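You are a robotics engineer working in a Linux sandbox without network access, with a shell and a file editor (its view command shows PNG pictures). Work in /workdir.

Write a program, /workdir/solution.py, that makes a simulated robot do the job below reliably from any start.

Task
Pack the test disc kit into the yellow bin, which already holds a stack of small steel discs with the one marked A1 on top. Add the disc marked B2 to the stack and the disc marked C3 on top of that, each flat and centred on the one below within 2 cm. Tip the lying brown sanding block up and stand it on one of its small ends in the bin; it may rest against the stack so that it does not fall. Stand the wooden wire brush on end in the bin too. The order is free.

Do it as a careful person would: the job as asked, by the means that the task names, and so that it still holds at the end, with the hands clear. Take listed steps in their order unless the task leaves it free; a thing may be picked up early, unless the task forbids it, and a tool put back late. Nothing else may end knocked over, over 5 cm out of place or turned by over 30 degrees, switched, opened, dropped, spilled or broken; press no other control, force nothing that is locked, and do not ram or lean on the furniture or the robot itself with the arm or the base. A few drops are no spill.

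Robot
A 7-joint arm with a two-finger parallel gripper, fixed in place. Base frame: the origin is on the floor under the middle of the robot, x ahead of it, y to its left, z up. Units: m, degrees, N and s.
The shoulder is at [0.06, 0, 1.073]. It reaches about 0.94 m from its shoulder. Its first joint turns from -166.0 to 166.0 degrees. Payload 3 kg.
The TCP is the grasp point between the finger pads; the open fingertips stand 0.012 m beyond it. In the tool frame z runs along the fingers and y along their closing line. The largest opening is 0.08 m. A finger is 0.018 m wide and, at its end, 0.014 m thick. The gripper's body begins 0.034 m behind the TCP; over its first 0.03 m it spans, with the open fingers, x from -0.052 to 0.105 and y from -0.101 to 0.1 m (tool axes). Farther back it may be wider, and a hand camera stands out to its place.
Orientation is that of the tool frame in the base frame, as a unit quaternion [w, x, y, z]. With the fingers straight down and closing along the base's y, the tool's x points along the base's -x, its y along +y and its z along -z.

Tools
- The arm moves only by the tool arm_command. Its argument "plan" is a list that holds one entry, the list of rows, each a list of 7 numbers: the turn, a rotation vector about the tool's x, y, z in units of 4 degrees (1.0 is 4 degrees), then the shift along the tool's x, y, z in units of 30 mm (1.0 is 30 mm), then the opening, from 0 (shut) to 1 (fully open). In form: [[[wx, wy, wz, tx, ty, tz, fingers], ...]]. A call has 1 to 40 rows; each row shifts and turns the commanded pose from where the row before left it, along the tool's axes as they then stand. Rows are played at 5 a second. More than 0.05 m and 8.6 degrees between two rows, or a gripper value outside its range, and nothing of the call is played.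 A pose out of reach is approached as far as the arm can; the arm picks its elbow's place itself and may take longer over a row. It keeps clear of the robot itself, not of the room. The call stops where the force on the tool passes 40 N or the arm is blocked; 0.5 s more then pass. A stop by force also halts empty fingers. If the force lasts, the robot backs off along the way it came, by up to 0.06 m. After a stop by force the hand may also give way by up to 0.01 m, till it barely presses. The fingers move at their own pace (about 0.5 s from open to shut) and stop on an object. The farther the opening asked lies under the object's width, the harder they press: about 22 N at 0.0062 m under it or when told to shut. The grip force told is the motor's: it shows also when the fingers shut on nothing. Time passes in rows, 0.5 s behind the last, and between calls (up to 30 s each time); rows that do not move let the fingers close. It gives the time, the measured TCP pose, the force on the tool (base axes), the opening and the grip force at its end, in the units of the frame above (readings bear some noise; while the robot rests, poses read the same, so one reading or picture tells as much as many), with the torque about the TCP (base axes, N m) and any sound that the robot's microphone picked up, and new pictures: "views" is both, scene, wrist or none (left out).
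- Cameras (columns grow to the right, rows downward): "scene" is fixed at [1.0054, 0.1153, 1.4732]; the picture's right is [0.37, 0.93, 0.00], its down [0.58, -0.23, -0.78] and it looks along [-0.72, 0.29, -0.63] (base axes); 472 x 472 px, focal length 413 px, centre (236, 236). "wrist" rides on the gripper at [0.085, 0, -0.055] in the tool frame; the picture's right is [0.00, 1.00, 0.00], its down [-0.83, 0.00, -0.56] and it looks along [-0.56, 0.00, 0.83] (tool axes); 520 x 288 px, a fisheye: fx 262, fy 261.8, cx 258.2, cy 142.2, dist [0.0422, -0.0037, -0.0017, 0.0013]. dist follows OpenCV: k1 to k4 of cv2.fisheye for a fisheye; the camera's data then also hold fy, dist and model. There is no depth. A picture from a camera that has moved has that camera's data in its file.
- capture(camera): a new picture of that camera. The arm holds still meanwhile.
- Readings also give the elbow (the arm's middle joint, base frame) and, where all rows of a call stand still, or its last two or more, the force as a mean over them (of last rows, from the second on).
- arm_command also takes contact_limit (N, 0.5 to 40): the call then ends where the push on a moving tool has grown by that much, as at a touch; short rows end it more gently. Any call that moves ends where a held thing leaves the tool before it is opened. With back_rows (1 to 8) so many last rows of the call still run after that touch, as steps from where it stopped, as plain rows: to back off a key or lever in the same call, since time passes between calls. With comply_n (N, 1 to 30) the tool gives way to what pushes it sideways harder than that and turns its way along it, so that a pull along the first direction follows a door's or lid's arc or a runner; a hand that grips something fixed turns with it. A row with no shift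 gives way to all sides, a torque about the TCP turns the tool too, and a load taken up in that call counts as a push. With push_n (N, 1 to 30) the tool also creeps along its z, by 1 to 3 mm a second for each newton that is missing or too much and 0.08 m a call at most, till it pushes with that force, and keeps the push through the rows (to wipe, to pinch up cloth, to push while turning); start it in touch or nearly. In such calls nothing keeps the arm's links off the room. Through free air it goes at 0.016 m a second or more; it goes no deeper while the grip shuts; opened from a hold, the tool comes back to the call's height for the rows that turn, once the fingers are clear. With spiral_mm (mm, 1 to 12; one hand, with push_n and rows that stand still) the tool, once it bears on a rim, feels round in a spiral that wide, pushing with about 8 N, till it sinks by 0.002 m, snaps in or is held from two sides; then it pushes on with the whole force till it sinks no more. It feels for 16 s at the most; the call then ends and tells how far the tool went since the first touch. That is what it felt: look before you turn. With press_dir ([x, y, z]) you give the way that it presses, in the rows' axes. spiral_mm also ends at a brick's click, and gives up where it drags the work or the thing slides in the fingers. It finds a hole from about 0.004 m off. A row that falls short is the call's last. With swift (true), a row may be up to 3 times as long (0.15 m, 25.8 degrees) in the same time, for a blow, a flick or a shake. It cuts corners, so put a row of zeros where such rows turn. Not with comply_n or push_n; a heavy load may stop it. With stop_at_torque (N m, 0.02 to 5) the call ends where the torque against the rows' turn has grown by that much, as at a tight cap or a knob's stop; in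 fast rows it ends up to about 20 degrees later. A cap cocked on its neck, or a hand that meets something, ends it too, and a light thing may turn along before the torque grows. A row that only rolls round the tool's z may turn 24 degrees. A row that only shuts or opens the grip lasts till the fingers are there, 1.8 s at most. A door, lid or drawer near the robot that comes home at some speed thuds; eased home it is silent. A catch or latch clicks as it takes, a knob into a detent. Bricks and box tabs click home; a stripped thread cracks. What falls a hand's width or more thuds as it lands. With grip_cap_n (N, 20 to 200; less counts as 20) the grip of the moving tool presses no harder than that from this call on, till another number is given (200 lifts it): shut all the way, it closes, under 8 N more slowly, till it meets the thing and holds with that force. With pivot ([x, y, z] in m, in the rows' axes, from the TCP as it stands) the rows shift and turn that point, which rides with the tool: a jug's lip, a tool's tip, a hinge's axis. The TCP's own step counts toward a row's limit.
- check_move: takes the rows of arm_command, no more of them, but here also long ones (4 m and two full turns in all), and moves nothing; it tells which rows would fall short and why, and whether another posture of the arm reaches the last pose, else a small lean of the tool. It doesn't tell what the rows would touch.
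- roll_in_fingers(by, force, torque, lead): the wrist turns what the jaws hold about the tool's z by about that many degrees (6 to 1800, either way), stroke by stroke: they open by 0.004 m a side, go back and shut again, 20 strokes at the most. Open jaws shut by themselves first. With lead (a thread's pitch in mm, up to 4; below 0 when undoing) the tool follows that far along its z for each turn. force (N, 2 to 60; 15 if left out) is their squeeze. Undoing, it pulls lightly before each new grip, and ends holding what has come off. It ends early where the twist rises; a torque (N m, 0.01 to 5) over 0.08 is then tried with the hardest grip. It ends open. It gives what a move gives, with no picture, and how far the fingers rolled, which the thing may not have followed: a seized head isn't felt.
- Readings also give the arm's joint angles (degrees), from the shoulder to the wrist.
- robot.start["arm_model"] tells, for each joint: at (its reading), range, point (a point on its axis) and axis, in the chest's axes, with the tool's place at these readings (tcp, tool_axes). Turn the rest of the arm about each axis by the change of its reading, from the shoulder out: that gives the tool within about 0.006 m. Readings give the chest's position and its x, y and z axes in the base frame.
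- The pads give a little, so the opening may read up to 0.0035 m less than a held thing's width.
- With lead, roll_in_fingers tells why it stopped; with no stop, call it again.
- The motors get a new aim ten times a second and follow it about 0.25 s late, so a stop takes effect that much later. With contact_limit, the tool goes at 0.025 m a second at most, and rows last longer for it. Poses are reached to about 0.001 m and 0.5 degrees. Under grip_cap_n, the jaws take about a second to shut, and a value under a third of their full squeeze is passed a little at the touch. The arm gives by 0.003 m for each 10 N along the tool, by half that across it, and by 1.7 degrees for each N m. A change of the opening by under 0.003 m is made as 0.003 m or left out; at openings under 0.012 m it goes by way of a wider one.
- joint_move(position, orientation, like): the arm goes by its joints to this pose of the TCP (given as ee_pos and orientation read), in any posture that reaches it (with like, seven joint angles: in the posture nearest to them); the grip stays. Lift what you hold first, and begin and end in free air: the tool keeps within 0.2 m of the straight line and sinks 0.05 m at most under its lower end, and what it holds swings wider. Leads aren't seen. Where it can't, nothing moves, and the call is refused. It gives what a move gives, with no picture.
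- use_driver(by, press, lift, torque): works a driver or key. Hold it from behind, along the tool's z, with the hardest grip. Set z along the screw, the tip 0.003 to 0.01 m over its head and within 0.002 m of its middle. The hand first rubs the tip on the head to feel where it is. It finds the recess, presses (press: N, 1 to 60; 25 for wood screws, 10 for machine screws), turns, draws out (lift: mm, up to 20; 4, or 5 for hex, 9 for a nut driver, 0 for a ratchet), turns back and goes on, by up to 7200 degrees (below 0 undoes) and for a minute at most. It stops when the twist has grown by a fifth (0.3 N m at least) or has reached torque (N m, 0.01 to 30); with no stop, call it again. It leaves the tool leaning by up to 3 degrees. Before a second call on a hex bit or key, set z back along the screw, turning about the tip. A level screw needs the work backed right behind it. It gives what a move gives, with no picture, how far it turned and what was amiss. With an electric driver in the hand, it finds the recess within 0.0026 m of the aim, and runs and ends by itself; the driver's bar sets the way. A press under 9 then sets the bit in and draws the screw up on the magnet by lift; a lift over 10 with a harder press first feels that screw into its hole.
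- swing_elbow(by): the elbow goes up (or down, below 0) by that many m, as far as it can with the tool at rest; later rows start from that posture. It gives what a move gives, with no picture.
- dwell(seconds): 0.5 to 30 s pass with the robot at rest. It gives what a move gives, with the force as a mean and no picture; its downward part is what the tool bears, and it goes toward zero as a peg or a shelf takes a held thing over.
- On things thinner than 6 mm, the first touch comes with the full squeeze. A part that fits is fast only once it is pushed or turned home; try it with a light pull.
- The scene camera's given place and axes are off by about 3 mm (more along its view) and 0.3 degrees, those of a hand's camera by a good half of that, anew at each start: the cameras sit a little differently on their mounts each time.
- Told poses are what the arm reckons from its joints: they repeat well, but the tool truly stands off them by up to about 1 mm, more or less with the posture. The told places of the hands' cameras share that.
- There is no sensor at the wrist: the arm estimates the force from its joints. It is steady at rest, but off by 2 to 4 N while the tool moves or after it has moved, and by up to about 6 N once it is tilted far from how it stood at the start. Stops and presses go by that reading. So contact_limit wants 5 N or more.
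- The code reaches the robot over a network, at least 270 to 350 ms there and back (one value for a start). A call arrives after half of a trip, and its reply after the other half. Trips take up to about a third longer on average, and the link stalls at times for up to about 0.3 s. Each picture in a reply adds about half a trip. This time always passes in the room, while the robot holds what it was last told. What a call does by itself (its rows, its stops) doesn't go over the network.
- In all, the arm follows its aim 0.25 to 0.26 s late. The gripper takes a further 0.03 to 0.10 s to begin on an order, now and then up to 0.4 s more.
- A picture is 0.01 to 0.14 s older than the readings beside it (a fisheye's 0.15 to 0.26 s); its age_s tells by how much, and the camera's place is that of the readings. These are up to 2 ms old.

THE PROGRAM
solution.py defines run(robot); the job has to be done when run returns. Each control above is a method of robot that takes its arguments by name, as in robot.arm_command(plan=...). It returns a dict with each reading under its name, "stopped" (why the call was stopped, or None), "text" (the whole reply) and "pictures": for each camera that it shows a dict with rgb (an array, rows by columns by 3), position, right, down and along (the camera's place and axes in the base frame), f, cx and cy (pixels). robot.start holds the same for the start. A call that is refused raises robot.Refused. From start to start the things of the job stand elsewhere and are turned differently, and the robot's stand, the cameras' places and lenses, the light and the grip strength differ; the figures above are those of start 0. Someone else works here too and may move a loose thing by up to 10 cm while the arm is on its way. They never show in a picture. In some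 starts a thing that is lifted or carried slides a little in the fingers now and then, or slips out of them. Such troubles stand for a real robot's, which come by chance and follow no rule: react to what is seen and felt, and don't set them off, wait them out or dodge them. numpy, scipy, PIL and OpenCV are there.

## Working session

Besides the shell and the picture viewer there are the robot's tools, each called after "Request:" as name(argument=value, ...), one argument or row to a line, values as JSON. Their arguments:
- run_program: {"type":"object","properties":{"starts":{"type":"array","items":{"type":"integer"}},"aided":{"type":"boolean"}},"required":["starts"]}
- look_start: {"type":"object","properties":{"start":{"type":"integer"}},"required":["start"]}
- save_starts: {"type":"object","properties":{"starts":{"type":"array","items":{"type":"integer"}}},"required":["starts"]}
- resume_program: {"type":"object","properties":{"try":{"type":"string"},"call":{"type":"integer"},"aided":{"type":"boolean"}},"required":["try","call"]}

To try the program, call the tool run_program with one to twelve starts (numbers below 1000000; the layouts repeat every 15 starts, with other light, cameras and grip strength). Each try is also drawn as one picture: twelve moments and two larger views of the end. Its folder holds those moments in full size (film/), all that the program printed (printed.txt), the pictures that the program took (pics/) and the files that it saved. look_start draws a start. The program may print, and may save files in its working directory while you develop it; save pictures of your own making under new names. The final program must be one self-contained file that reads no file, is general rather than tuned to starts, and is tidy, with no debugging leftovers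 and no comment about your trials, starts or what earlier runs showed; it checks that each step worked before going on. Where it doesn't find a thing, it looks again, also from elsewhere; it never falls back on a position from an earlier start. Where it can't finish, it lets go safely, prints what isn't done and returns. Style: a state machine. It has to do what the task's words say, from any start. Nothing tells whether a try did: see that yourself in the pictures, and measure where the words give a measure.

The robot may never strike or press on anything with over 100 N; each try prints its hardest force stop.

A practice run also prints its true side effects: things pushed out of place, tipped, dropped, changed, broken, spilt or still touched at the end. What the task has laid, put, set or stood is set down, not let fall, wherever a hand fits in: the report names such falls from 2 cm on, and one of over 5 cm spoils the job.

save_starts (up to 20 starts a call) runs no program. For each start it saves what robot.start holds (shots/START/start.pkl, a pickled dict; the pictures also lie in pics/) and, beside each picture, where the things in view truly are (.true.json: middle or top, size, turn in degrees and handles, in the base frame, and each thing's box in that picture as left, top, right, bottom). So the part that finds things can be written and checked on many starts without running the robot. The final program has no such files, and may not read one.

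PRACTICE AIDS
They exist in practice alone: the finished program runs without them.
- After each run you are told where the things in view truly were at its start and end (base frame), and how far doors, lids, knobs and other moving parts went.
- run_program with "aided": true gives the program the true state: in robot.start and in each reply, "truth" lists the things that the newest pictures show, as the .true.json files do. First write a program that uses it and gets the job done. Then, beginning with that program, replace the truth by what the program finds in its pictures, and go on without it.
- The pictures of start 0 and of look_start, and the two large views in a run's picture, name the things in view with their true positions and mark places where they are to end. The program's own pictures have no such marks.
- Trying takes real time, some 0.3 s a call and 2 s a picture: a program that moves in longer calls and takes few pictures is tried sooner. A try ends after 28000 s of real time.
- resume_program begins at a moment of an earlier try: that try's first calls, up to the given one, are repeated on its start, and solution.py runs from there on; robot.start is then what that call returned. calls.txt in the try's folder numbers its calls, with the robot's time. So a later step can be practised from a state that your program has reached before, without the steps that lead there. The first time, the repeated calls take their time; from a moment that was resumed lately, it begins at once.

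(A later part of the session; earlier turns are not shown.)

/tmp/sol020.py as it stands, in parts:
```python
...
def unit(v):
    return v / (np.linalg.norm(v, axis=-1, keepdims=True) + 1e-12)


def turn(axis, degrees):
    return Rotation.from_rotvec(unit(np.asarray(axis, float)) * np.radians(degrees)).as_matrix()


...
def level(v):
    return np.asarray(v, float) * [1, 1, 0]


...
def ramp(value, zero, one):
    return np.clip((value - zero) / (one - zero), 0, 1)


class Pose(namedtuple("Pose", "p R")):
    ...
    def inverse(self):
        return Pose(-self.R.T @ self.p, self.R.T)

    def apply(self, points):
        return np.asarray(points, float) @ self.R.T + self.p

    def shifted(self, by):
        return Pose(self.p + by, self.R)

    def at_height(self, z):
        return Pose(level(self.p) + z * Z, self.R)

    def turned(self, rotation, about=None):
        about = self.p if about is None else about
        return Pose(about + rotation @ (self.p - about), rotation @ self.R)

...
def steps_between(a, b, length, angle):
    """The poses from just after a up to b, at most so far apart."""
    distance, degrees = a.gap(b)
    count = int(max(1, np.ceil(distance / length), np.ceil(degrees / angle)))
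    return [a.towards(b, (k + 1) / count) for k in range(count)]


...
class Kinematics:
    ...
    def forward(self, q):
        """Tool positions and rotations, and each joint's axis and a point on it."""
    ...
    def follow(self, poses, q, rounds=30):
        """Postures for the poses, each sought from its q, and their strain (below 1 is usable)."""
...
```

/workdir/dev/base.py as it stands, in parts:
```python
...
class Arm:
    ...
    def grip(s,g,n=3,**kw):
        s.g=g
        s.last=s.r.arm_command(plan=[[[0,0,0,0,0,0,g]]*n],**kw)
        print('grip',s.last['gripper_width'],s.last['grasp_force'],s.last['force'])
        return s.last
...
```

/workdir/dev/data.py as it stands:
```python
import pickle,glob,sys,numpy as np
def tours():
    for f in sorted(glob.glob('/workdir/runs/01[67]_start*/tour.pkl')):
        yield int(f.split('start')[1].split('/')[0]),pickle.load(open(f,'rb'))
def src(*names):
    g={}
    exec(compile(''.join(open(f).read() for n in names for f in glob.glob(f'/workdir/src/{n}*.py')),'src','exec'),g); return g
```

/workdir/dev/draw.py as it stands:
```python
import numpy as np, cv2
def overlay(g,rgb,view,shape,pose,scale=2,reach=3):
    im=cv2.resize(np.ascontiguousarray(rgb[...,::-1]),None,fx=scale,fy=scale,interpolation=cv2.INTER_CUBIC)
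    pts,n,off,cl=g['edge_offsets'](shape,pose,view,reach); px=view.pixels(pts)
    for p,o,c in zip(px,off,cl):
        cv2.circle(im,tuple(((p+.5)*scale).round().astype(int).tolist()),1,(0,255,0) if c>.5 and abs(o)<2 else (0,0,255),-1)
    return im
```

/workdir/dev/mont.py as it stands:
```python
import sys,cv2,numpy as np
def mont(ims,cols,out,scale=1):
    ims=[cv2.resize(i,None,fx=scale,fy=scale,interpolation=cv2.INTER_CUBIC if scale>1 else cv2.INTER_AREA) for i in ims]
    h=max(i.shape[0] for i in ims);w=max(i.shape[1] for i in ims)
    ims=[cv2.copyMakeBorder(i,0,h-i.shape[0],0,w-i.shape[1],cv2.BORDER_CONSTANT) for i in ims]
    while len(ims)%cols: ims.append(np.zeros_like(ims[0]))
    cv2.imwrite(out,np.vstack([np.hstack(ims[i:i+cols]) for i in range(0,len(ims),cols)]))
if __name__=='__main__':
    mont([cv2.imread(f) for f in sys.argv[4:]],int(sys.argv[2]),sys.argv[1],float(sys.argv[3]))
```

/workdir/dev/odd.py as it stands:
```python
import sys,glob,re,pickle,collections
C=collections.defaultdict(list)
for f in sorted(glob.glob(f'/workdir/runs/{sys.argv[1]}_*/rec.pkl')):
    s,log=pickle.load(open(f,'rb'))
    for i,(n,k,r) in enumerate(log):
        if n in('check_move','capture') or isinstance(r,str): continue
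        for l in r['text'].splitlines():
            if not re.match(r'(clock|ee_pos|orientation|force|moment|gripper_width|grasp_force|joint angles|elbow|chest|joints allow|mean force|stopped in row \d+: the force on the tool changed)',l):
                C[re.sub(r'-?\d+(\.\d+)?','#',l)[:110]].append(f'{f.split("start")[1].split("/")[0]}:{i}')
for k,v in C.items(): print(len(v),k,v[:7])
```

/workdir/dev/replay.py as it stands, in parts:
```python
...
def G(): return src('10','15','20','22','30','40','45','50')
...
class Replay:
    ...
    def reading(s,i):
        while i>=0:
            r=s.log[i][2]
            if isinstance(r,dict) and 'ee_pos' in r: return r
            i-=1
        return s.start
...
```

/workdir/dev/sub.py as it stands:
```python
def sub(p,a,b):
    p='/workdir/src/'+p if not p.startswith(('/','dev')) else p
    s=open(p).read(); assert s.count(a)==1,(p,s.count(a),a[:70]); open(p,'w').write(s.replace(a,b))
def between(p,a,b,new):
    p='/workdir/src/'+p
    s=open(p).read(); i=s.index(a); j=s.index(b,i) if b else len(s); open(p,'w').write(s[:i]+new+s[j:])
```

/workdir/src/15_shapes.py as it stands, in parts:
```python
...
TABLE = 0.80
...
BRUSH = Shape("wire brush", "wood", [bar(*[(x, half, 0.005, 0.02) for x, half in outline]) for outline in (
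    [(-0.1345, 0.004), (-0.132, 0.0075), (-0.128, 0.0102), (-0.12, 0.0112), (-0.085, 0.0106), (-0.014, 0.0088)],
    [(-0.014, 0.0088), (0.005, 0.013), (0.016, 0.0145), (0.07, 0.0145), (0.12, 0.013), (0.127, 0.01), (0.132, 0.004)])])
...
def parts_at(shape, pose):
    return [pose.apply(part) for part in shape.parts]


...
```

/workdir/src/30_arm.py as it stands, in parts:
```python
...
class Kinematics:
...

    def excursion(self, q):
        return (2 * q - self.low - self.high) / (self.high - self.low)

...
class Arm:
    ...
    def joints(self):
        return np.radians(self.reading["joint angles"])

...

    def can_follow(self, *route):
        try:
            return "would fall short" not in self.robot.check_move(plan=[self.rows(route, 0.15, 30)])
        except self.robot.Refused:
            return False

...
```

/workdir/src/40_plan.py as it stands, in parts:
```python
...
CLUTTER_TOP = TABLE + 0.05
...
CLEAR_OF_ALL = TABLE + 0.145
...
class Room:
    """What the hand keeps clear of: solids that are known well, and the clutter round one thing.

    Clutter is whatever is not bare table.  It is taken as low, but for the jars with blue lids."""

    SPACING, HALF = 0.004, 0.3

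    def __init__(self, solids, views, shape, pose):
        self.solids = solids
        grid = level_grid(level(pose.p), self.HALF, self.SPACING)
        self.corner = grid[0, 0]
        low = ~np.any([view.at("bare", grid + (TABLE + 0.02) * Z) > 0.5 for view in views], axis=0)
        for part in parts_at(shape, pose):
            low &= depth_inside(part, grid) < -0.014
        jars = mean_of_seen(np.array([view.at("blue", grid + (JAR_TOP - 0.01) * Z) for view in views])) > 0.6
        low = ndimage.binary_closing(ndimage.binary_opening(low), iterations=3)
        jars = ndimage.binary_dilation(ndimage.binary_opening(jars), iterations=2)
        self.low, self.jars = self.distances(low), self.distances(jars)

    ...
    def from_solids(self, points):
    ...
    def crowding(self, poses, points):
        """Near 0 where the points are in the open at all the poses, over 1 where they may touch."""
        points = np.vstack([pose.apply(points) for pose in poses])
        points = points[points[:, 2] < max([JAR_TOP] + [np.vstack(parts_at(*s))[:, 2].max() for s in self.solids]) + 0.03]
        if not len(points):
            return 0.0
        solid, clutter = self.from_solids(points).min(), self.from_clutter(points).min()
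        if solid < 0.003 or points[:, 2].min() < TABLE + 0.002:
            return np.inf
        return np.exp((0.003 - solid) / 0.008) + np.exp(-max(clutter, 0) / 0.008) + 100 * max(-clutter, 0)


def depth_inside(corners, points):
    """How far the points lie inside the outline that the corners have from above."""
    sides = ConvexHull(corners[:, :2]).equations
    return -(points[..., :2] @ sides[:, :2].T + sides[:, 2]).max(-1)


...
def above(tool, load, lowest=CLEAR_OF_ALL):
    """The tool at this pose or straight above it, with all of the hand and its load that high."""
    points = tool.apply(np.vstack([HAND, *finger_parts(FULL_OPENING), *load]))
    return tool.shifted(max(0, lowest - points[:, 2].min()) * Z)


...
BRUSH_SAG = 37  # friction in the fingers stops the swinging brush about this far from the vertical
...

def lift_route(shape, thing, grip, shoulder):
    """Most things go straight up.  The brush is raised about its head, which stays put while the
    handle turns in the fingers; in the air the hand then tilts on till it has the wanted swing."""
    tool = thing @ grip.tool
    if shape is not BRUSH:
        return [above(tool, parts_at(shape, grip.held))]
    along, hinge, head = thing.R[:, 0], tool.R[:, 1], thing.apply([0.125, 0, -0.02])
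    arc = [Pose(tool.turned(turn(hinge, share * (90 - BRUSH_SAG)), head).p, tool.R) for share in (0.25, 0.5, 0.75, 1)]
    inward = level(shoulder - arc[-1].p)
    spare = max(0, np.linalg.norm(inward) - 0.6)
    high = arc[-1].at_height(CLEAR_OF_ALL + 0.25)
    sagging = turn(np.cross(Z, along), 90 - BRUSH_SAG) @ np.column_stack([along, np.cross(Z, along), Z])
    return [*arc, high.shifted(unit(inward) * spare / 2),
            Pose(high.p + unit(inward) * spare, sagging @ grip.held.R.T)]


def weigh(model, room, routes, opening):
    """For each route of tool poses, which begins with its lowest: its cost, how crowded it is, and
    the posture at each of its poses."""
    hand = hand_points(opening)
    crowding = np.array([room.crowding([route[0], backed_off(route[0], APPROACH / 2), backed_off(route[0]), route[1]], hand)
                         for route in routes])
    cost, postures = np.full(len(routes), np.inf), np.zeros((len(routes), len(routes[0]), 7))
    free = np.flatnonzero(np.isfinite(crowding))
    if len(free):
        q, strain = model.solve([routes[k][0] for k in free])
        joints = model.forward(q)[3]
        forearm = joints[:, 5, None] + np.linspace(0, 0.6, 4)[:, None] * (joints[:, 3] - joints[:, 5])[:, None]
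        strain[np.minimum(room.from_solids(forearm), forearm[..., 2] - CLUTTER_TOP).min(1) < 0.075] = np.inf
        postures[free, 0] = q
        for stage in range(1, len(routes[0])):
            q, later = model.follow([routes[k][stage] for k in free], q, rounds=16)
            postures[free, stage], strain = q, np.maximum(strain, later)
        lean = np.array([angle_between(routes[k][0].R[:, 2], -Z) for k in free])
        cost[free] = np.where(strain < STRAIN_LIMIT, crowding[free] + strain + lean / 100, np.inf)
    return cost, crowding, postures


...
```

```bash
cd /workdir; for s in 107 105; do echo == $s; cat runs/021_start$s/trace.txt | cut -c1-220; cat runs/021_start$s/printed.txt | tail -15; done
```

```text
== 107
3 t=3 None FIND_BIN -> SURVEY  bin0.87 bin0.98
11 t=21 None SURVEY -> CHOOSE mount [-0.9  1.3  0.8] bin [0.6, 1.0, 0.0] A1 [1.4, -0.5, 0.0] dis1.00 dis0.74 dis1.00 dis0.75 dis1.00 bin0.95
13 t=25 B2 FIND -> PLAN miss [1.6, 0.3, 0.0] w 0.0801 dis1.00
17 t=30 B2 PLAN -> GRASP miss [1.0, -0.4, 0.0] w 0.0801 cost 0.96 crowd 0.02 lean 0 
21 t=43 B2 GRASP -> CHOOSE miss [64.0, -50.4, 0.0] w 0.0801 dis0.11
25 t=48 B2 FIND -> PLAN miss [-0.3, 1.1, 0.0] w 0.0801 dis1.00
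29 t=52 B2 PLAN -> GRASP miss [0.1, 0.5, 0.0] w 0.0801 cost 1.13 crowd 0.12 lean 0 
35 t=72 B2 GRASP -> LIFT miss [0.8, 0.4, 0.0] w 0.0676 dis0.98
37 t=74 B2 LIFT -> CARRY miss [1.3, -0.8, 1.4] slid [ 2.   0.3 -0.5] [-0.4 -1.   0. ] w 0.0676 dis0.98
40 t=78 B2 CARRY -> SET_DOWN miss [1.5, -1.6, 1.8] slid [ 2.  -0.2 -1.2] [-0.4 -0.7  0. ] w 0.0676 dis1.00 AIM 0.85 0.67 [-0.7  0.5]
    43 arm_command STOP stopped in row 7: the force on the tool changed by as much as was asked; the commanded pose now lies on the ro [0.3046, 0.5099, 0.9034] [-0.7, -0.1, -3.7] 0.0676
47 t=90 B2 SET_DOWN -> CHECK  
51 t=96 B2 CHECK -> CHOOSE B2 [-1.0, 70.0, 94.0] [1.2, 0.4, 0.0] bin0.96 dis1.00
55 t=103 C3 FIND -> PLAN miss [1.7, 0.6, 0.0] w 0.0798 dis1.00
59 t=108 C3 PLAN -> GRASP miss [1.4, 1.0, 0.0] w 0.0798 cost 1.18 crowd 0.23 lean 9 
65 t=128 C3 GRASP -> LIFT miss [0.4, 0.4, 0.0] w 0.0671 dis0.99
67 t=130 C3 LIFT -> CARRY miss [0.7, 0.1, 0.6] slid [-0.1  0.1 -0.4] [-0.2  0.3  0. ] w 0.0671 dis0.99
70 t=134 C3 CARRY -> SET_DOWN miss [0.5, 0.1, 0.9] slid [-0.5 -0.1 -0.8] [-0.2  0.4 -0. ] w 0.0671 dis0.99 AIM 1.00 0.72 [-0.7 -0.3]
    73 arm_command STOP stopped in row 6: the force on the tool changed by as much as was asked; the commanded pose now lies on the ro [0.3061, 0.5088, 0.9236] [0.1, 0.3, -4.3] 0.0671
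77 t=145 C3 SET_DOWN -> CHECK  
81 t=150 C3 CHECK -> CHOOSE C3 [-1.0, 71.0, 114.0] [0.8, -0.1, -0.0] bin0.96 dis1.00
83 t=153 block FIND -> PLAN miss [1.8, -0.7, 0.0] w 0.0801 san0.29 san0.62 san1.00
87 t=158 block PLAN -> DRAG miss [1.7, -0.7, 0.0] w 0.0801 cost 1.44 crowd 0.04 lean 0 
    93 arm_command STOP stopped in row 6: the force on the tool changed by as much as was asked; the commanded pose now lies on the ro [0.4077, 0.2687, 0.8425] [-1.8, -0.1, 3.0] 0.0549
97 t=186 block DRAG -> CHOOSE  san1.00
100 t=190 block FIND -> PLAN miss [1.5, 0.1, 0.0] w 0.0801 san0.35 san0.40 san1.00
104 t=195 block PLAN -> GRASP miss [1.7, 0.1, 0.0] w 0.0801 cost 2.66 crowd 0.48 lean 35 
110 t=218 block GRASP -> LIFT miss [1.3, 0.6, 0.0] w 0.0616 san1.00
112 t=220 block LIFT -> CARRY miss [3.0, 0.8, 1.5] slid [-0.8  0.1 -1.3] [ 0.3  0.1 -0.5] w 0.0616 san1.00
115 t=228 block CARRY -> SET_DOWN miss [1.3, -1.5, 2.2] slid [-0.6 -0.4 -1.2] [0.2 0.3 0.1] w 0.0616 san1.00
    118 arm_command STOP stopped in row 7: the force on the tool changed by as much as was asked; the commanded pose now lies on the ro [0.4091, 0.3262, 0.8858] [1.0, 1.2, 3.4] 0.0616
122 t=244 block SET_DOWN -> CHOOSE  
124 t=247 block FIND -> PLAN miss [1.0, 0.4, 0.0] w 0.0798 san1.00 san0.80 san0.21
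128 t=252 block PLAN -> GRASP miss [1.1, 0.4, 0.0] w 0.0798 cost 0.55 crowd 0.02 lean 0 
134 t=267 block GRASP -> LIFT miss [0.8, 1.2, 0.0] w 0.0296 san0.97
136 t=270 block LIFT -> CARRY miss [0.9, 1.3, -2.5] slid [-0.7  0.8  1.8] [0.3 0.1 0.8] w 0.0296 san1.00
139 t=274 block CARRY -> SET_DOWN miss [0.5, 1.1, -0.1] slid [0.1 0.3 0. ] [ 0.4  0.5 -0.4] w 0.0296 san1.00 AIM 1.00 0.95 [ 0.4 -0.2]
    142 arm_command STOP stopped in row 7: the force on the tool changed by as much as was asked; the commanded pose now lies on the ro [0.2239, 0.567, 0.9012] [-0.4, 0.1, 0.5] 0.0296
146 t=290 block SET_DOWN -> CHECK  
150 t=297 block CHECK -> CHOOSE block [1.0, -31.0, 60.0] [-0.0, -1.2, 1.0] bin0.96 dis1.00 san0.93 san0.93
153 t=302 brush FIND -> PLAN miss [2.5, 0.1, 0.0] w 0.0798 wir1.00 wir0.60
157 t=307 brush PLAN -> GRASP miss [2.5, 0.4, 0.0] w 0.0798 cost 3.66 crowd 1.96 lean 15 
163 t=325 brush GRASP -> LIFT miss [1.2, 0.9, 0.0] w 0.0226 wir1.00
165 t=332 brush LIFT -> CARRY miss [3.9, 2.1, 2.2] slid [15.   0.3  2. ] [ 0.4  6.5 -0.1] w 0.0226 wir0.80
168 t=337 brush CARRY -> SET_DOWN miss [-0.5, 2.2, 2.3] slid [16.5  0.4  3.3] [0.2 7.7 0.6] w 0.0226 wir0.87 AIM 1.00 0.99 [-1.2  1.3]
172 t=342 brush SET_DOWN -> CARRY  wir0.90
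175 t=344 brush CARRY -> SET_DOWN miss [-0.3, 1.5, 1.5] slid [16.4  0.8  4.6] [0.2 7.4 0.4] w 0.0226 wir0.91 AIM 1.00 0.99 [-1.1  1.5]
179 t=350 brush SET_DOWN -> CARRY  wir0.89
182 t=353 brush CARRY -> SET_DOWN miss [-0.1, 2.1, 0.8] slid [16.3  0.5  5. ] [0.2 7.5 0.5] w 0.0226 wir0.88 AIM 1.00 0.99 [-1.2  1.4]
186 t=360 brush SET_DOWN -> CARRY  wir0.87
189 t=362 brush CARRY -> SET_DOWN miss [-0.5, 2.1, 0.9] slid [15.9  0.9  4.9] [0.1 7.2 0.2] w 0.0226 wir0.87 AIM 1.00 0.99 [-1.3  1.5]
193 t=367 brush SET_DOWN -> CARRY  wir0.89
196 t=370 brush CARRY -> SET_DOWN miss [0.1, 1.5, 1.0] slid [16.   0.7  5. ] [0.  7.1 0.2] w 0.0226 wir0.88 AIM 1.00 0.98 [-1.4  1.6]
200 t=375 brush SET_DOWN -> CARRY  wir0.88
203 t=378 brush CARRY -> SET_DOWN miss [-0.3, 1.4, 0.3] slid [15.5  0.9  5.3] [0.  7.2 0.3] w 0.0226 wir0.87 AIM 1.00 0.99 [-1.4  1.3]
207 t=384 brush SET_DOWN -> CARRY  wir0.90
210 t=386 brush CARRY -> SET_DOWN miss [-0.7, 2.0, -0.2] slid [16.4  0.8  5.4] [0.  7.6 0.4] w 0.0226 wir0.87 AIM 1.00 0.99 [-1.5  1.5]
214 t=392 brush SET_DOWN -> CARRY  wir0.88
217 t=394 brush CARRY -> SET_DOWN miss [-0.7, 1.9, 0.4] slid [15.7  0.9  4.9] [0.1 7.1 0.1] w 0.0226 wir0.91 AIM 1.00 0.98 [-1.4  1.5]
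221 t=401 brush SET_DOWN -> CARRY  wir0.91
224 t=403 brush CARRY -> SET_DOWN miss [0.0, 1.8, 1.1] slid [15.7  1.   4.8] [0.  7.1 0.2] w 0.0226 wir0.89 AIM 1.00 0.98 [-1.4  1.6]
228 t=409 brush SET_DOWN -> PUT_BACK  wir0.90
    232 arm_command STOP stopped in row 4: the force on the tool changed by as much as was asked; the commanded pose now lies on the ro [0.5679, 0.4602, 1.0437] [-1.2, -0.5, 1.7] 0.0226
234 t=429 brush PUT_BACK -> CHECK  
238 t=437 brush CHECK -> CHOOSE  bin0.96 dis1.00 san0.94 san0.94
238 t=437 brush FINISH -> END  
real 1640
B2: could not get at it, or it has moved
block: drawn into the open
brush: did not land where it should
brush: did not land where it should
brush: did not land where it should
brush: did not land where it should
brush: did not land where it should
brush: did not land where it should
brush: did not land where it should
brush: did not land where it should
brush: did not land where it should
Not done: the wire brush does not stand in the bin.
== 105
3 t=4 None FIND_BIN -> SURVEY  bin0.87 bin0.99
11 t=21 None SURVEY -> CHOOSE mount [0.3 0.8 0.2] bin [1.4, 1.5, 0.0] A1 [1.3, -0.7, 0.0] dis1.00 dis0.63 dis1.00 dis0.70 dis1.00 bin0.97
13 t=26 B2 FIND -> PLAN miss [1.5, 1.2, 0.0] w 0.08 dis1.00
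17 t=31 B2 PLAN -> GRASP miss [1.0, 1.3, 0.0] w 0.08 cost 2.05 crowd 0.02 lean 18 
23 t=52 B2 GRASP -> LIFT miss [0.5, -0.7, 0.0] w 0.0672 dis1.00
25 t=54 B2 LIFT -> CARRY miss [0.3, 0.6, 0.6] slid [-1.   0.1 -0.5] [0.4 0.2 0. ] w 0.0672 dis0.92
25 t=54 B2 CARRY -> PUT_BACK miss [0.3, 0.6, 0.6] slid [-1.   0.1 -0.5] [0.4 0.2 0. ] w 0.0672 
32 t=70 B2 PUT_BACK -> CHECK  
36 t=75 B2 CHECK -> CHOOSE  bin0.93
38 t=78 B2 FIND -> PLAN miss [1.6, 0.9, 0.0] w 0.08 dis0.98
42 t=83 B2 PLAN -> GRASP miss [1.8, 0.9, 0.0] w 0.08 cost 2.43 crowd 0.58 lean 18 
48 t=103 B2 GRASP -> LIFT miss [0.3, 0.8, 0.0] w 0.0675 dis1.00
50 t=106 B2 LIFT -> CARRY miss [0.9, 1.2, 0.4] slid [-1.1 -0.  -1. ] [ 0.1  0.3 -0. ] w 0.0675 dis0.93
50 t=106 B2 CARRY -> PUT_BACK miss [0.9, 1.2, 0.4] slid [-1.1 -0.  -1. ] [ 0.1  0.3 -0. ] w 0.0675 
57 t=122 B2 PUT_BACK -> CHECK  
61 t=127 B2 CHECK -> CHOOSE  bin0.91
65 t=134 B2 FIND -> PLAN miss [1.5, 0.2, 0.0] w 0.0797 dis0.96
71 t=140 B2 PLAN -> GRASP miss [1.6, 0.3, 0.0] w 0.0797 cost 2.85 crowd 0.52 lean 18 
77 t=160 B2 GRASP -> LIFT miss [-0.2, -1.0, 0.0] w 0.0675 dis1.00
79 t=163 B2 LIFT -> CARRY miss [0.3, -2.0, -1.0] slid [-1.1  0.5  0.4] [-0.   0.3  0. ] w 0.0675 dis1.00
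83 t=173 B2 CARRY -> SET_DOWN miss [0.5, 1.4, 0.5] slid [-0.7 -0.1 -0.1] [-0.2  0.  -0. ] w 0.0675 dis1.00 AIM 1.00 0.80 [0.3 0.9]
    86 arm_command STOP stopped in row 7: the force on the tool changed by as much as was asked; the commanded pose now lies on the ro [0.1086, 0.5948, 0.9036] [0.2, 1.7, -6.3] 0.0675
90 t=186 B2 SET_DOWN -> CHECK  
94 t=190 B2 CHECK -> CHOOSE B2 [0.0, 73.0, 94.0] [1.2, -0.1, 0.0] bin0.95 dis1.00
98 t=195 C3 FIND -> PLAN miss [2.7, -1.2, 0.0] w 0.0797 dis1.00
102 t=200 C3 PLAN -> GRASP miss [2.1, -0.9, 0.0] w 0.0797 cost 0.62 crowd 0.04 lean 0 
108 t=221 C3 GRASP -> LIFT miss [0.1, 1.2, 0.0] w 0.0675 dis1.00
110 t=224 C3 LIFT -> CARRY miss [-0.4, 1.1, 0.4] slid [-0.2 -0.1  0.4] [-0.   0.6  0. ] w 0.0675 dis0.99
113 t=228 C3 CARRY -> SET_DOWN miss [0.9, -0.1, -0.4] slid [ 1.2 -0.5  0.6] [-0.3 -0.9 -0. ] w 0.0675 dis0.96 AIM 1.00 0.65 [-0.2  0.7]
    116 arm_command STOP stopped in row 7: the force on the tool changed by as much as was asked; the commanded pose now lies on the ro [0.1083, 0.596, 0.9238] [0.5, -0.2, -5.0] 0.0675
120 t=239 C3 SET_DOWN -> CHECK  
124 t=244 C3 CHECK -> CHOOSE C3 [1.0, 71.0, 114.0] [0.7, 0.2, 0.0] bin0.93 dis1.00
126 t=248 block FIND -> PLAN miss [1.9, -0.5, 0.0] w 0.0797 san0.52 san0.46 san1.00
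130 t=254 block PLAN -> GRASP miss [2.0, -0.6, 0.0] w 0.0797 cost 1.80 crowd 0.01 lean 35 
136 t=277 block GRASP -> LIFT miss [1.2, 0.0, 0.0] w 0.0614 san1.00
138 t=280 block LIFT -> CARRY miss [-1.2, -0.8, -0.9] slid [-1.   0.1 -1. ] [ 0.5  0.5 -0.2] w 0.0614 san1.00
141 t=286 block CARRY -> SET_DOWN miss [-0.5, -0.3, 1.7] slid [-1.   0.4 -1.6] [ 0.3  0.4 -0.6] w 0.0614 san0.99
    144 arm_command STOP stopped in row 6: the force on the tool changed by as much as was asked; the commanded pose now lies on the ro [0.5252, 0.3368, 0.885] [-0.1, 0.7, 3.0] 0.0614
148 t=303 block SET_DOWN -> CHOOSE  
150 t=306 block FIND -> PLAN miss [0.4, -0.2, 0.0] w 0.0797 san1.00 san0.45 san0.22
154 t=311 block PLAN -> GRASP miss [0.5, -0.3, 0.0] w 0.0797 cost 0.63 crowd 0.01 lean 0 
160 t=326 block GRASP -> LIFT miss [-0.3, -0.3, 0.0] w 0.0294 san1.00
162 t=328 block LIFT -> CARRY miss [0.7, 1.6, -2.8] slid [-2.5  0.   2.6] [ 0.8  0.1 -0.4] w 0.0294 san0.96
165 t=334 block CARRY -> SET_DOWN miss [0.1, -1.0, -0.9] slid [-0.2  0.9  0.4] [0.6 1.  0.6] w 0.0294 san1.00 AIM 1.00 0.97 [0.3 0.1]
    168 arm_command STOP stopped in row 8: the force on the tool changed by as much as was asked; the commanded pose now lies on the ro [0.1134, 0.699, 0.9015] [-0.4, 0.8, 0.0] 0.0294
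172 t=350 block SET_DOWN -> CHECK  
176 t=355 block CHECK -> CHOOSE block [0.0, -31.0, 59.0] [1.4, -0.1, 0.1] bin0.91 dis1.00 san0.94 san0.94
179 t=360 brush FIND -> PLAN miss [2.9, 0.6, 0.0] w 0.0794 wir1.00 wir0.63
183 t=366 brush PLAN -> GRASP miss [2.8, 0.6, 0.0] w 0.0794 cost 0.89 crowd 0.03 lean 15 
189 t=384 brush GRASP -> LIFT miss [1.6, -0.3, 0.0] w 0.0227 wir1.00
191 t=391 brush LIFT -> CARRY miss [5.7, 1.9, 3.9] slid [25.1  0.3  0.4] [ 0.3 11.4 -0.1] w 0.0227 wir0.79
194 t=396 brush CARRY -> SET_DOWN miss [0.9, 1.8, 5.2] slid [25.   0.7  0.7] [ 0.1 11.2  0. ] w 0.0227 wir0.82 AIM 1.00 1.00 [0.7 0. ]
    197 arm_command STOP stopped in row 5: the force on the tool changed by as much as was asked; the commanded pose now lies on the ro [0.0559, 0.5467, 1.05] [-0.8, -0.8, 1.5] 0.0227
199 t=411 brush SET_DOWN -> CHECK  
205 t=418 brush CHECK -> CHOOSE brush [51.0, 100.0, 137.0] [0.8, 1.7, 0.7] wir0.78 wir0.76 wir0.77 wir0.78 wir0.77 wir0.79
205 t=418 brush FINISH -> END  
real 1475
B2: cannot be put down as it is held
B2: cannot be put down as it is held
The kit is packed.
```

```bash
cd /workdir; ls runs/021_start107; ls runs/021_start107/film; cat shots/2/pics/*scene*.true.json | head -150; nproc; free -g
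```

```text
calls.txt
film
film.png
pics
printed.txt
rec.pkl
solution.py
trace.txt
00_0s.png
01_25s.png
02_43s.png
03_72s.png
04_96s.png
05_121s.png
06_144s.png
07_186s.png
08_240s.png
09_299s.png
10_357s.png
11_437s.png
{"time_s": 0.0, "things": [{"name": "steel test disc", "centre": [0.6, 0.241, 0.81], "size": [0.068, 0.068, 0.02], "yaw": -169.0, "tilt": 0, "foot_top_z": [0.8, 0.82], "box": [70, 238, 107, 271]}, {"name": "steel test disc", "centre": [0.305, 0.508, 0.874], "size": [0.068, 0.068, 0.02], "yaw": 145.0, "tilt": 0, "foot_top_z": [0.864, 0.884], "box": [266, 274, 306, 314]}, {"name": "steel test disc", "centre": [0.45, 0.627, 0.81], "size": [0.068, 0.068, 0.02], "yaw": 29.0, "tilt": 0, "foot_top_z": [0.8, 0.82], "box": [213, 380, 255, 425]}, {"name": "sanding block", "centre": [0.406, 0.27, 0.815], "size": [0.11, 0.062, 0.03], "yaw": 16.0, "tilt": 0, "foot_top_z": [0.8, 0.83], "box": [155, 209, 218, 261]}, {"name": "parts bin", "centre": [0.248, 0.548, 0.862], "size": [0.15, 0.235, 0.125], "yaw": -125.0, "tilt": 0, "foot_top_z": [0.8, 0.925], "handles": [[0.154, 0.614, 0.865]], "box": [251, 238, 406, 372]}, {"name": "wire brush", "centre": [0.58, 0.473, 0.82], "size": [0.266, 0.03, 0.04], "yaw": -134.0, "tilt": 0, "foot_top_z": [0.8, 0.84], "handles": [[0.632, 0.527, 0.833]], "box": [81, 282, 168, 418]}, {"name": "steel test disc", "centre": [0.305, 0.508, 0.854], "size": [0.068, 0.068, 0.02], "yaw": 145.0, "tilt": 0, "foot_top_z": [0.844, 0.864], "box": [265, 300, 305, 317]}, {"name": "steel test disc", "centre": [0.305, 0.508, 0.834], "size": [0.068, 0.068, 0.02], "yaw": 145.0, "tilt": 0, "foot_top_z": [0.824, 0.844]}, {"name": "steel test disc", "centre": [0.305, 0.508, 0.814], "size": [0.068, 0.068, 0.02], "yaw": 145.0, "tilt": 0, "foot_top_z": [0.804, 0.824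]}]}2
               total        used        free      shared  buff/cache   available
Mem:               3           0           2           0           0           3
Swap:              0           0           0
```

```bash
cd /workdir; cat > /tmp/k.py <<'E'
import sys; sys.path.insert(0,'/workdir/dev')
from replay import *
g=G()
for run in ('021_start107','021_start110'):
    r=Replay(run); print(r.start['arm_model'])
    K=g['Kinematics'](r.start)
    p,R,ax,pt=K.forward(K.zero[None])
    T=g['Pose'](p[0],R[0]).inverse()
    print(np.round(T.apply(pt[0]),3)); print(np.round(ax[0]@R[0],2))
E
python /tmp/k.py; python dev/odd.py 021; cat runs/021_start110/trace.txt | cut -c1-200 | grep -n -i -E "lean [1-9]|STOP"
```

```text
{'at': [77.57, -4.03, 7.2, 109.02, 0.51, 74.94, 84.52], 'range': [[-164.0, 164.0], [-99.0, 99.0], [-164.0, 164.0], [6.0, 174.0], [-164.0, 164.0], [-33.0, 179.0], [-209.0, 119.0]], 'point': [[0.06, 0.0, 0.0], [0.06, 0.0, 0.0], [0.0552, -0.0217, 0.3152], [0.0627, 0.0603, 0.321], [0.0987, 0.4509, 0.3011], [0.0987, 0.4509, 0.3011], [0.107, 0.5386, 0.1942]], 'axis': [[0.0, 0.0, 1.0], [-0.9766, 0.2153, 0.0], [-0.0151, -0.0686, 0.9975], [-0.9958, 0.0914, -0.0088], [0.0906, 0.9616, -0.2592], [-0.9956, 0.0937, -0.0002], [0.0002, 0.0006, -1.0]], 'slides': [False, False, False, False, False, False, False], 'tcp': [0.107, 0.5386, 0.0942], 'tool_axes': [[-1.0, -0.0018, -0.0002], [-0.0018, 1.0, 0.0006], [0.0002, 0.0006, -1.0]]}
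[[ 0.048 -0.539  0.094]
 [ 0.048 -0.539  0.094]
 [ 0.053 -0.56  -0.221]
 [ 0.045 -0.478 -0.227]
 [ 0.008 -0.088 -0.207]
 [ 0.008 -0.088 -0.207]
 [-0.     0.    -0.1  ]]
[[-0.    0.   -1.  ]
 [ 0.98  0.22 -0.  ]
 [ 0.02 -0.07 -1.  ]
 [ 1.    0.09  0.01]
 [-0.09  0.96  0.26]
 [ 1.    0.1   0.  ]
 [-0.   -0.    1.  ]]
{'at': [45.0, -19.64, 1.5, 128.42, 0.56, 71.2, 46.24], 'range': [[-164.0, 164.0], [-99.0, 99.0], [-164.0, 164.0], [6.0, 174.0], [-164.0, 164.0], [-33.0, 179.0], [-209.0, 119.0]], 'point': [[0.06, 0.0, 0.0], [0.06, 0.0, 0.0], [-0.0151, -0.0751, 0.2976], [0.0383, -0.0186, 0.3253], [0.3075, 0.2637, 0.2797], [0.3075, 0.2637, 0.2797], [0.3684, 0.3273, 0.1727]], 'axis': [[0.0, 0.0, 1.0], [-0.7071, 0.7071, 0.0], [-0.2376, -0.2376, 0.9418], [-0.7244, 0.6894, -0.0088], [0.6547, 0.6838, -0.3221], [-0.7222, 0.6917, 0.0004], [-0.0002, 0.0004, -1.0]], 'slides': [False, False, False, False, False, False, False], 'tcp': [0.3684, 0.3273, 0.0727], 'tool_axes': [[-1.0, 0.0, 0.0002], [0.0, 1.0, 0.0004], [-0.0002, 0.0004, -1.0]]}
[[ 0.308 -0.327  0.073]
 [ 0.308 -0.327  0.073]
 [ 0.384 -0.402 -0.225]
 [ 0.33  -0.346 -0.253]
 [ 0.061 -0.064 -0.207]
 [ 0.061 -0.064 -0.207]
 [ 0.     0.    -0.1  ]]
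[[ 0.    0.   -1.  ]
 [ 0.71  0.71  0.  ]
 [ 0.24 -0.24 -0.94]
 [ 0.72  0.69  0.01]
 [-0.65  0.68  0.32]
 [ 0.72  0.69  0.  ]
 [ 0.    0.    1.  ]]
10 out of reach, approached as far as the arm can: row # (row #: joint #, # at its end (# is at the shoulder); sh ['107:169', '107:176', '107:182', '107:183', '107:190', '107:197', '107:204']
1 heard: thud ['107:232']
2 the forearm leant on something, up to # N ['110:51', '110:52']
1 out of reach, approached as far as the arm can: row # (row #: the arm is stretched; short by # m and # degrees ['117:124']
8:    33 arm_command STOP stopped in row 6: the force on the tool changed by as much as was asked; the commanded pose now lies on the ro [0.2379, 0.5578, 0.9035] [-0.9, 0.6, -7.7] 0.0676
12:47 t=89 C3 PLAN -> GRASP miss [0.2, 0.2, 0.0] w 0.0796 cost 3.96 crowd 2.39 lean 27 
15:61 t=120 C3 PLAN -> GRASP miss [0.4, 1.0, 0.0] w 0.0796 cost 4.14 crowd 2.78 lean 18 
19:    75 arm_command STOP stopped in row 7: the force on the tool changed by as much as was asked; the commanded pose now lies on the ro [0.2371, 0.5561, 0.9222] [0.5, 1.2, -5.0] 0.0676
23:89 t=176 block PLAN -> GRASP miss [-0.2, -0.6, 0.0] w 0.0796 cost 1.39 crowd 0.00 lean 45 
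27:    103 arm_command STOP stopped in row 6: the force on the tool changed by as much as was asked; the commanded pose now lies on the ro [0.4053, 0.2679, 0.8867] [0.0, 0.4, -1.1] 0.0617
34:    127 arm_command STOP stopped in row 7: the force on the tool changed by as much as was asked; the commanded pose now lies on the ro [0.1627, 0.4921, 0.901] [0.5, 0.0, -2.8] 0.0296
45:    169 arm_command STOP stopped in row 5: the force on the tool changed by as much as was asked; the commanded pose now lies on the ro [0.2468, 0.6334, 1.0505] [0.9, 0.3, -0.8] 0.0226
```

```bash
cd /workdir; cat > /tmp/k2.py <<'E'
import sys,glob,re; sys.path.insert(0,'/workdir/dev')
from replay import *
g=G(); Pose=g['Pose']; Rot=g['Rotation']
def pose(r):
    w,x,y,z=r['orientation']; return Pose(np.array(r['ee_pos']),Rot.from_quat([x,y,z,w]).as_matrix())
for d in sorted(glob.glob('runs/021_*')):
    r=Replay(d[5:]); K=g['Kinematics'](r.start)
    t=open(d+'/trace.txt').read()
    for m in re.finditer(r'(\d+) t=\d+ (\w+) LIFT -> CARRY',t):
        i=int(m[1]); r0=r.reading(i-1); names=[]
        j=i
        while r.log[j][0]!='capture': names.append(r.log[j][0][0]); j+=1
        if 'j' in names: print(d[-3:],m[2],names); continue
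        p=pose(r0); q=[np.radians(r0['joint angles'])]; worst=0; last=p; ps=[]
        for n,k,rep in r.log[i:j]:
            if n=='arm_command':
                for row in k['plan'][0]:
                    p=p@Pose(np.array(row[3:6])*0.03,Rot.from_rotvec(np.radians(np.array(row[:3])*4)).as_matrix()); ps.append(p)
        for p in ps[1::2]+ps[-1:]:
            q,s=K.follow([p],q,rounds=8); worst=max(worst,s[0])
        r1=r.reading(j-1); s1=K.follow([pose(r1)],[np.radians(r1['joint angles'])],rounds=3)[1][0]
        s0=K.follow([pose(r0)],[np.radians(r0['joint angles'])],rounds=3)[1][0]
        print(d[-3:],m[2],''.join(names),'s0 %.2f pred %.2f actual end %.2f'%(s0,worst,s1),np.degrees(q[0]).round().astype(int),np.round(r1['joint angles']).astype(int))
E
python /tmp/k2.py
```

```text
105 B2 ['c', 'a', 'a', 'a', 'a', 'c', 'a', 'j']
105 B2 ['c', 'a', 'a', 'a', 'a', 'c', 'a', 'j']
105 B2 cca s0 0.43 pred 0.29 actual end 0.04 [ 84  24  -1 100   7  73  20] [90 24 -7 99 11 74 18]
105 C3 ca s0 0.04 pred 0.04 actual end 0.03 [ 78  15   7 116  -2  49 -18] [ 75  15  10 116  -3  49 -18]
105 block ca s0 0.22 pred 0.18 actual end 0.05 [  21   32    2   84   35  107 -140] [  21   32    2   84   35  107 -139]
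105 block ca s0 0.03 pred 0.07 actual end 0.15 [ 76  29  12  82  -6  71 -89] [ 65  31  27  82 -14  71 -84]
105 brush ca s0 0.14 pred 0.25 actual end 0.25 [  77    2   14   99   -1   78 -177] [  61    2   30   99   -1   78 -177]
106 B2 ca s0 0.04 pred 0.04 actual end 0.08 [  58    8   10  125    9   51 -118] [  48    8   20  125    7   51 -117]
106 C3 ca s0 0.22 pred 0.14 actual end 0.06 [ 64   6   6 128  -1  46 -95] [ 53   6  17 128  -3  46 -94]
106 block ca s0 0.03 pred 0.03 actual end 0.03 [  29   -8   -4  140   60   53 -116] [  28   -8   -3  140   61   52 -116]
106 block ca s0 0.03 pred 0.03 actual end 0.03 [ 56  -2   3 125   0  57  -2] [ 56  -2   3 125   1  56  -3]
106 brush ca s0 0.05 pred 0.05 actual end 0.05 [ 59   4   8  98  10  76 -84] [ 52   4  16  98  10  77 -84]
107 B2 ca s0 0.03 pred 0.03 actual end 0.05 [ 57  11   8 122  -3  48 -53] [ 50  11  15 122  -6  48 -52]
107 C3 ca s0 0.10 pred 0.07 actual end 0.03 [  59   11    3  120   11   51 -110] [  58   11    4  120   11   50 -110]
107 block ca s0 0.05 pred 0.06 actual end 0.02 [  25   -4    0  136   60   70 -128] [  20   -3    5  136   60   71 -128]
107 block ca s0 0.03 pred 0.04 actual end 0.07 [ 65   8   9 112  -1  59  19] [ 56   9  18 112  -3  60  20]
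107 brush ca s0 0.24 pred 149.43 actual end 3.95 [  73  -10  -11  113    3   76 -209] [   9   98  139  105  -81  134 -208]
108 B2 ca s0 0.04 pred 0.04 actual end 0.09 [ 64   6  10 128  -3  47 -43] [ 53   6  21 128  -4  47 -42]
108 C3 ca s0 0.08 pred 0.05 actual end 0.04 [ 68   5   6 129  -1  45 -90] [ 60   5  14 129  -2  45 -90]
108 block ca s0 0.03 pred 0.03 actual end 0.03 [  15   -8   -4  139   53   62 -121] [  15   -8   -4  139   52   62 -121]
108 block ca s0 0.03 pred 0.03 actual end 0.07 [ 52  -5  10 129   2  56   7] [ 44  -6  18 129   3  56   6]
108 brush cca s0 0.48 pred 0.41 actual end 0.06 [ 73   6   5  93  -9  84 -66] [ 93   7 -17  93  -7  84 -67]
110 B2 ca s0 0.03 pred 0.04 actual end 0.07 [ 64  14   9 118  -2  49  59] [ 54  15  19 117  -6  49  62]
110 C3 ca s0 0.16 pred 0.09 actual end 0.06 [ 76  10  -2 127 -22  32  61] [ 76  10  -3 127 -21  32  60]
110 block ca s0 0.04 pred 0.05 actual end 0.06 [  37  -11  -14  142   46   65 -123] [  40  -12  -17  142   46   65 -122]
110 block ca s0 0.03 pred 0.05 actual end 0.13 [ 64  -6  14 130   3  56  34] [ 52  -7  25 130   4  56  33]
110 brush ca s0 0.80 pred 0.66 actual end 0.05 [77  6  0 97 -8 66 38] [85  6 -8 97 -6 66 37]
111 B2 ca s0 0.04 pred 0.04 actual end 0.05 [ 65  -1   8 137  -1  44 -61] [ 56  -1  16 137  -1  44 -62]
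111 C3 ca s0 0.05 pred 0.04 actual end 0.03 [ 70  -1   2 136  -1  45 -62] [ 67   0   5 137   0  44 -62]
111 block ca s0 0.03 pred 0.03 actual end 0.03 [  34    1   -1  132   64   66 -126] [  32    1    0  132   64   66 -126]
111 block ca s0 0.03 pred 0.03 actual end 0.06 [ 70   5   8 116  -1  59 -33] [ 62   5  17 116  -1  58 -33]
111 brush ca s0 0.03 pred 3.22 actual end 1.29 [ 32 -36  32 134  35  69 118] [ 30 -37  33 134  36  70 118]
112 B2 ca s0 0.03 pred 0.06 actual end 0.19 [ 69  -4  15 141   1  43  53] [ 53  -5  31 140   4  43  51]
112 C3 ca s0 0.05 pred 0.04 actual end 0.06 [ 74  -4   9 141   1  43   8] [ 66  -4  18 141   2  43   7]
112 block ca s0 0.24 pred 0.25 actual end 0.05 [ 51   2   4 133 -82  61 -50] [ 39   2  16 133 -82  61 -50]
112 block ca s0 0.03 pred 0.03 actual end 0.06 [ 69   4   9 118  -1  58 -64] [ 62   4  17 118  -2  58 -63]
112 brush ccaa s0 0.79 pred 0.69 actual end 0.31 [  88  -17    3  121   -4   70 -141] [ 136  -23  -38  121  -20   73 -128]
114 B2 ca s0 0.03 pred 0.04 actual end 0.05 [ 33  20   8 108  -3  52 -32] [ 26  21  16 108  -7  52 -30]
114 C3 ca s0 0.05 pred 0.04 actual end 0.04 [ 37  21   4 106  -2  53  -3] [ 34  21   8 106  -4  53  -2]
114 block ca s0 0.03 pred 0.13 actual end 0.27 [ -2   6  22 127 -53  92 -39] [-16   7  36 127 -54  94 -38]
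114 block ca s0 0.03 pred 0.03 actual end 0.06 [ 30  -2   9 125   0  56 -11] [ 21  -2  17 125   0  56 -11]
114 brush ca s0 0.38 pred 0.29 actual end 0.06 [ 32  14   4  84   0  75 -13] [ 33  14   4  84   1  75 -13]
116 B2 ca s0 0.03 pred 0.03 actual end 0.06 [ 64  -1   9 138   0  43  -3] [ 55  -2  17 138   1  43  -3]
116 C3 ca s0 0.11 pred 0.07 actual end 0.03 [ 73   0   0 136  -2  45 -46] [ 72  -1   1 136  -2  45 -46]
116 block ca s0 0.40 pred 0.33 actual end 0.04 [ 27  26   0  97  43 105  39] [ 31  26  -4  97  44 106  39]
116 block ca s0 0.03 pred 0.07 actual end 0.07 [ 59 -24   7 147   3  57 -36] [ 57 -24   9 148   4  57 -37]
116 brush ca s0 0.46 pred 0.35 actual end 0.04 [ 78  -6   3 106  -4  91 -18] [ 89  -6  -8 106  -4  92 -17]
117 B2 ca s0 0.05 pred 0.04 actual end 0.05 [ 56   3   9 131  -1  45 -40] [ 49   3  16 132  -1  45 -39]
117 C3 ca s0 0.03 pred 0.03 actual end 0.06 [ 56   4   9 131  -3  46 -83] [ 48   4  18 131  -4  46 -83]
117 block ca s0 0.04 pred 0.11 actual end 0.11 [ 53  47  -1  62 -31 128 -34] [ 54  47  -4  62 -30 127 -35]
117 block ca s0 0.03 pred 0.03 actual end 0.10 [ 63   5  11 117   0  59 -57] [ 52   5  22 117  -2  58 -57]
117 brush ca s0 0.40 pred 0.87 actual end 0.85 [ 65   0  -4 101  -1  80 110] [ 70   0 -10 101  -1  80 109]
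118 B2 ca s0 0.06 pred 0.05 actual end 0.09 [ 66   5  10 129  -3  46 -58] [ 54   5  21 130  -4  46 -57]
118 C3 ca s0 0.17 pred 0.09 actual end 0.04 [  68    5    7  130   -2   46 -103] [  62    5   14  130   -3   46 -102]
118 block ca s0 0.08 pred 0.06 actual end 0.03 [ 30  18  -1 112  69  75  52] [ 35  18  -7 111  71  76  52]
118 block ca s0 0.04 pred 0.04 actual end 0.04 [ 56  -2   8 124   1  58  -6] [ 49  -2  14 124   1  57  -6]
118 brush cca s0 0.47 pred 0.39 actual end 0.05 [ 74   4   5  96  -7  81 -78] [ 90   4 -12  96  -6  80 -79]
119 B2 ca s0 0.04 pred 0.06 actual end 0.06 [ 50 -10   6 147   3  42 -66] [ 44 -10  13 147   4  42 -67]
119 C3 ca s0 0.08 pred 0.06 actual end 0.06 [ 58  -9  -2 146  -1  44 -18] [ 58  -9  -1 146  -1  43 -18]
119 block ca s0 0.06 pred 0.06 actual end 0.13 [  23   33   10   84   37  100 -132] [  12   35   25   84   31   97 -128]
119 block ca s0 0.04 pred 0.03 actual end 0.03 [ 56  -3   7 126   1  57 -32] [ 50  -3  13 126   2  57 -33]
119 brush ca s0 0.50 pred 11.17 actual end 1.31 [ 35 -36  17 135  18  75 119] [ 32 -37  20 135  20  76 118]
```

```bash
cd /workdir; cp -r src /tmp/src_021; cat > /tmp/e1.py <<'E'
import sys; sys.path.insert(0,'/workdir/dev')
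from sub import *
# --- arm
sub('30_arm.py','''    def excursion(self, q):''','''    def links(self, q):
        """Centres and radii of balls that cover the arm from its elbow to its last joint."""
        _, _, axes, points = self.forward(q)
        balls = [(points[:, 5] - back * axes[:, 4] + aside * axes[:, 5], radius) for back, aside, radius in (
            (0, -0.01, 0.058), (0, 0.035, 0.058), (0, 0.08, 0.058), (0.07, 0.08, 0.04), (0.12, 0.08, 0.04),
            (0.17, 0.08, 0.04), (0.2, 0, 0.065), (0.3, 0, 0.065))]
        balls += [(points[:, 3], 0.09), (points[:, 6] - 0.13 * axes[:, 6], 0.06)]
        centres, radii = zip(*balls)
        return np.stack(centres, axis=1), np.array(radii)

    def excursion(self, q):''')
sub('30_arm.py','''    def can_follow(self, *route):
        try:
''','''    def strain_along(self, *route):
        """The worst strain to expect on straight lines through the poses."""
        q, last, worst = [self.joints], self.pose, 0
        for goal in route:
            for pose in steps_between(last, goal, 0.05, 14):
                q, strain = self.model.follow([pose], q, rounds=8)
                worst = max(worst, strain[0])
            last = goal
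        return worst

    def can_follow(self, *route):
        try:
''')
# --- room
sub('40_plan.py','''        for part in parts_at(shape, pose):
            low &= depth_inside(part, grid) < -0.014
''','''        aside = -np.max([depth_inside(part, grid) for part in parts_at(shape, pose)], axis=0)
        low = ndimage.binary_opening(low & (aside > 0.014))
        low = ndimage.binary_closing(ndimage.binary_propagation(low & (aside > 0.03), mask=low), iterations=3)
''')
sub('40_plan.py','''        low = ndimage.binary_closing(ndimage.binary_opening(low), iterations=3)
''','')
sub('40_plan.py','''    Clutter is whatever is not bare table.  It is taken as low, but for the jars with blue lids."""''',
'''    Clutter is whatever is not bare table, nor the thing or its shadow.  It is taken as low, but
    for the jars with blue lids."""''')
sub('40_plan.py','''        if solid < 0.003 or points[:, 2].min() < TABLE + 0.002:
            return np.inf
        return np.exp((0.003 - solid) / 0.008) + np.exp(-max(clutter, 0) / 0.008) + 100 * max(-clutter, 0)
''','''        if solid < 0.001 or points[:, 2].min() < TABLE + 0.002:
            return np.inf
        return (np.exp((0.003 - solid) / 0.008) + 3 * ramp(solid, 0.004, 0.001)
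                + np.exp(-max(clutter, 0) / 0.008) + 100 * max(-clutter, 0))
''')
sub('40_plan.py','''        joints = model.forward(q)[3]
        forearm = joints[:, 5, None] + np.linspace(0, 0.6, 4)[:, None] * (joints[:, 3] - joints[:, 5])[:, None]
        strain[np.minimum(room.from_solids(forearm), forearm[..., 2] - CLUTTER_TOP).min(1) < 0.075] = np.inf
''','''        centres, radii = model.links(q)
        space = (np.minimum(room.from_solids(centres), centres[..., 2] - CLUTTER_TOP) - radii).min(1)
        crowding[free] += np.where(space > 0.003, 3 * ramp(space, 0.02, 0.003), np.inf)
''')
between('40_plan.py','def lift_route','def weigh(','''def raised_handle(brush, tool, share):
    """The tool that holds the brush's handle, that share of the way up about the brush's head."""
    return tool.turned(turn(tool.R[:, 1], share * (90 - BRUSH_SAG)), brush.apply([0.125, 0, -0.02]))


def lift_route(shape, thing, grip, shoulder):
    """Most things go straight up.  The brush is raised about its head, which stays put while the
    handle turns in the fingers; in the air the hand then tilts on till it has the wanted swing."""
    tool = thing @ grip.tool
    if shape is not BRUSH:
        return [above(tool, parts_at(shape, grip.held))]
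    arc = [Pose(raised_handle(thing, tool, share).p, tool.R) for share in (0.25, 0.5, 0.75, 1)]
    inward = level(shoulder - arc[-1].p)
    spare = max(0, np.linalg.norm(inward) - 0.6)
    high = arc[-1].at_height(CLEAR_OF_ALL + 0.25)
    sagging = turn(thing.R[:, 1], 90 - BRUSH_SAG) @ thing.R
    return [*arc, high.shifted(unit(inward) * spare / 2),
            Pose(high.p + unit(inward) * spare, sagging @ grip.held.R.T)]


''')
E
python /tmp/e1.py; grep -n "class Kinematics" src/30_arm.py
```

```text
8:class Kinematics:
```

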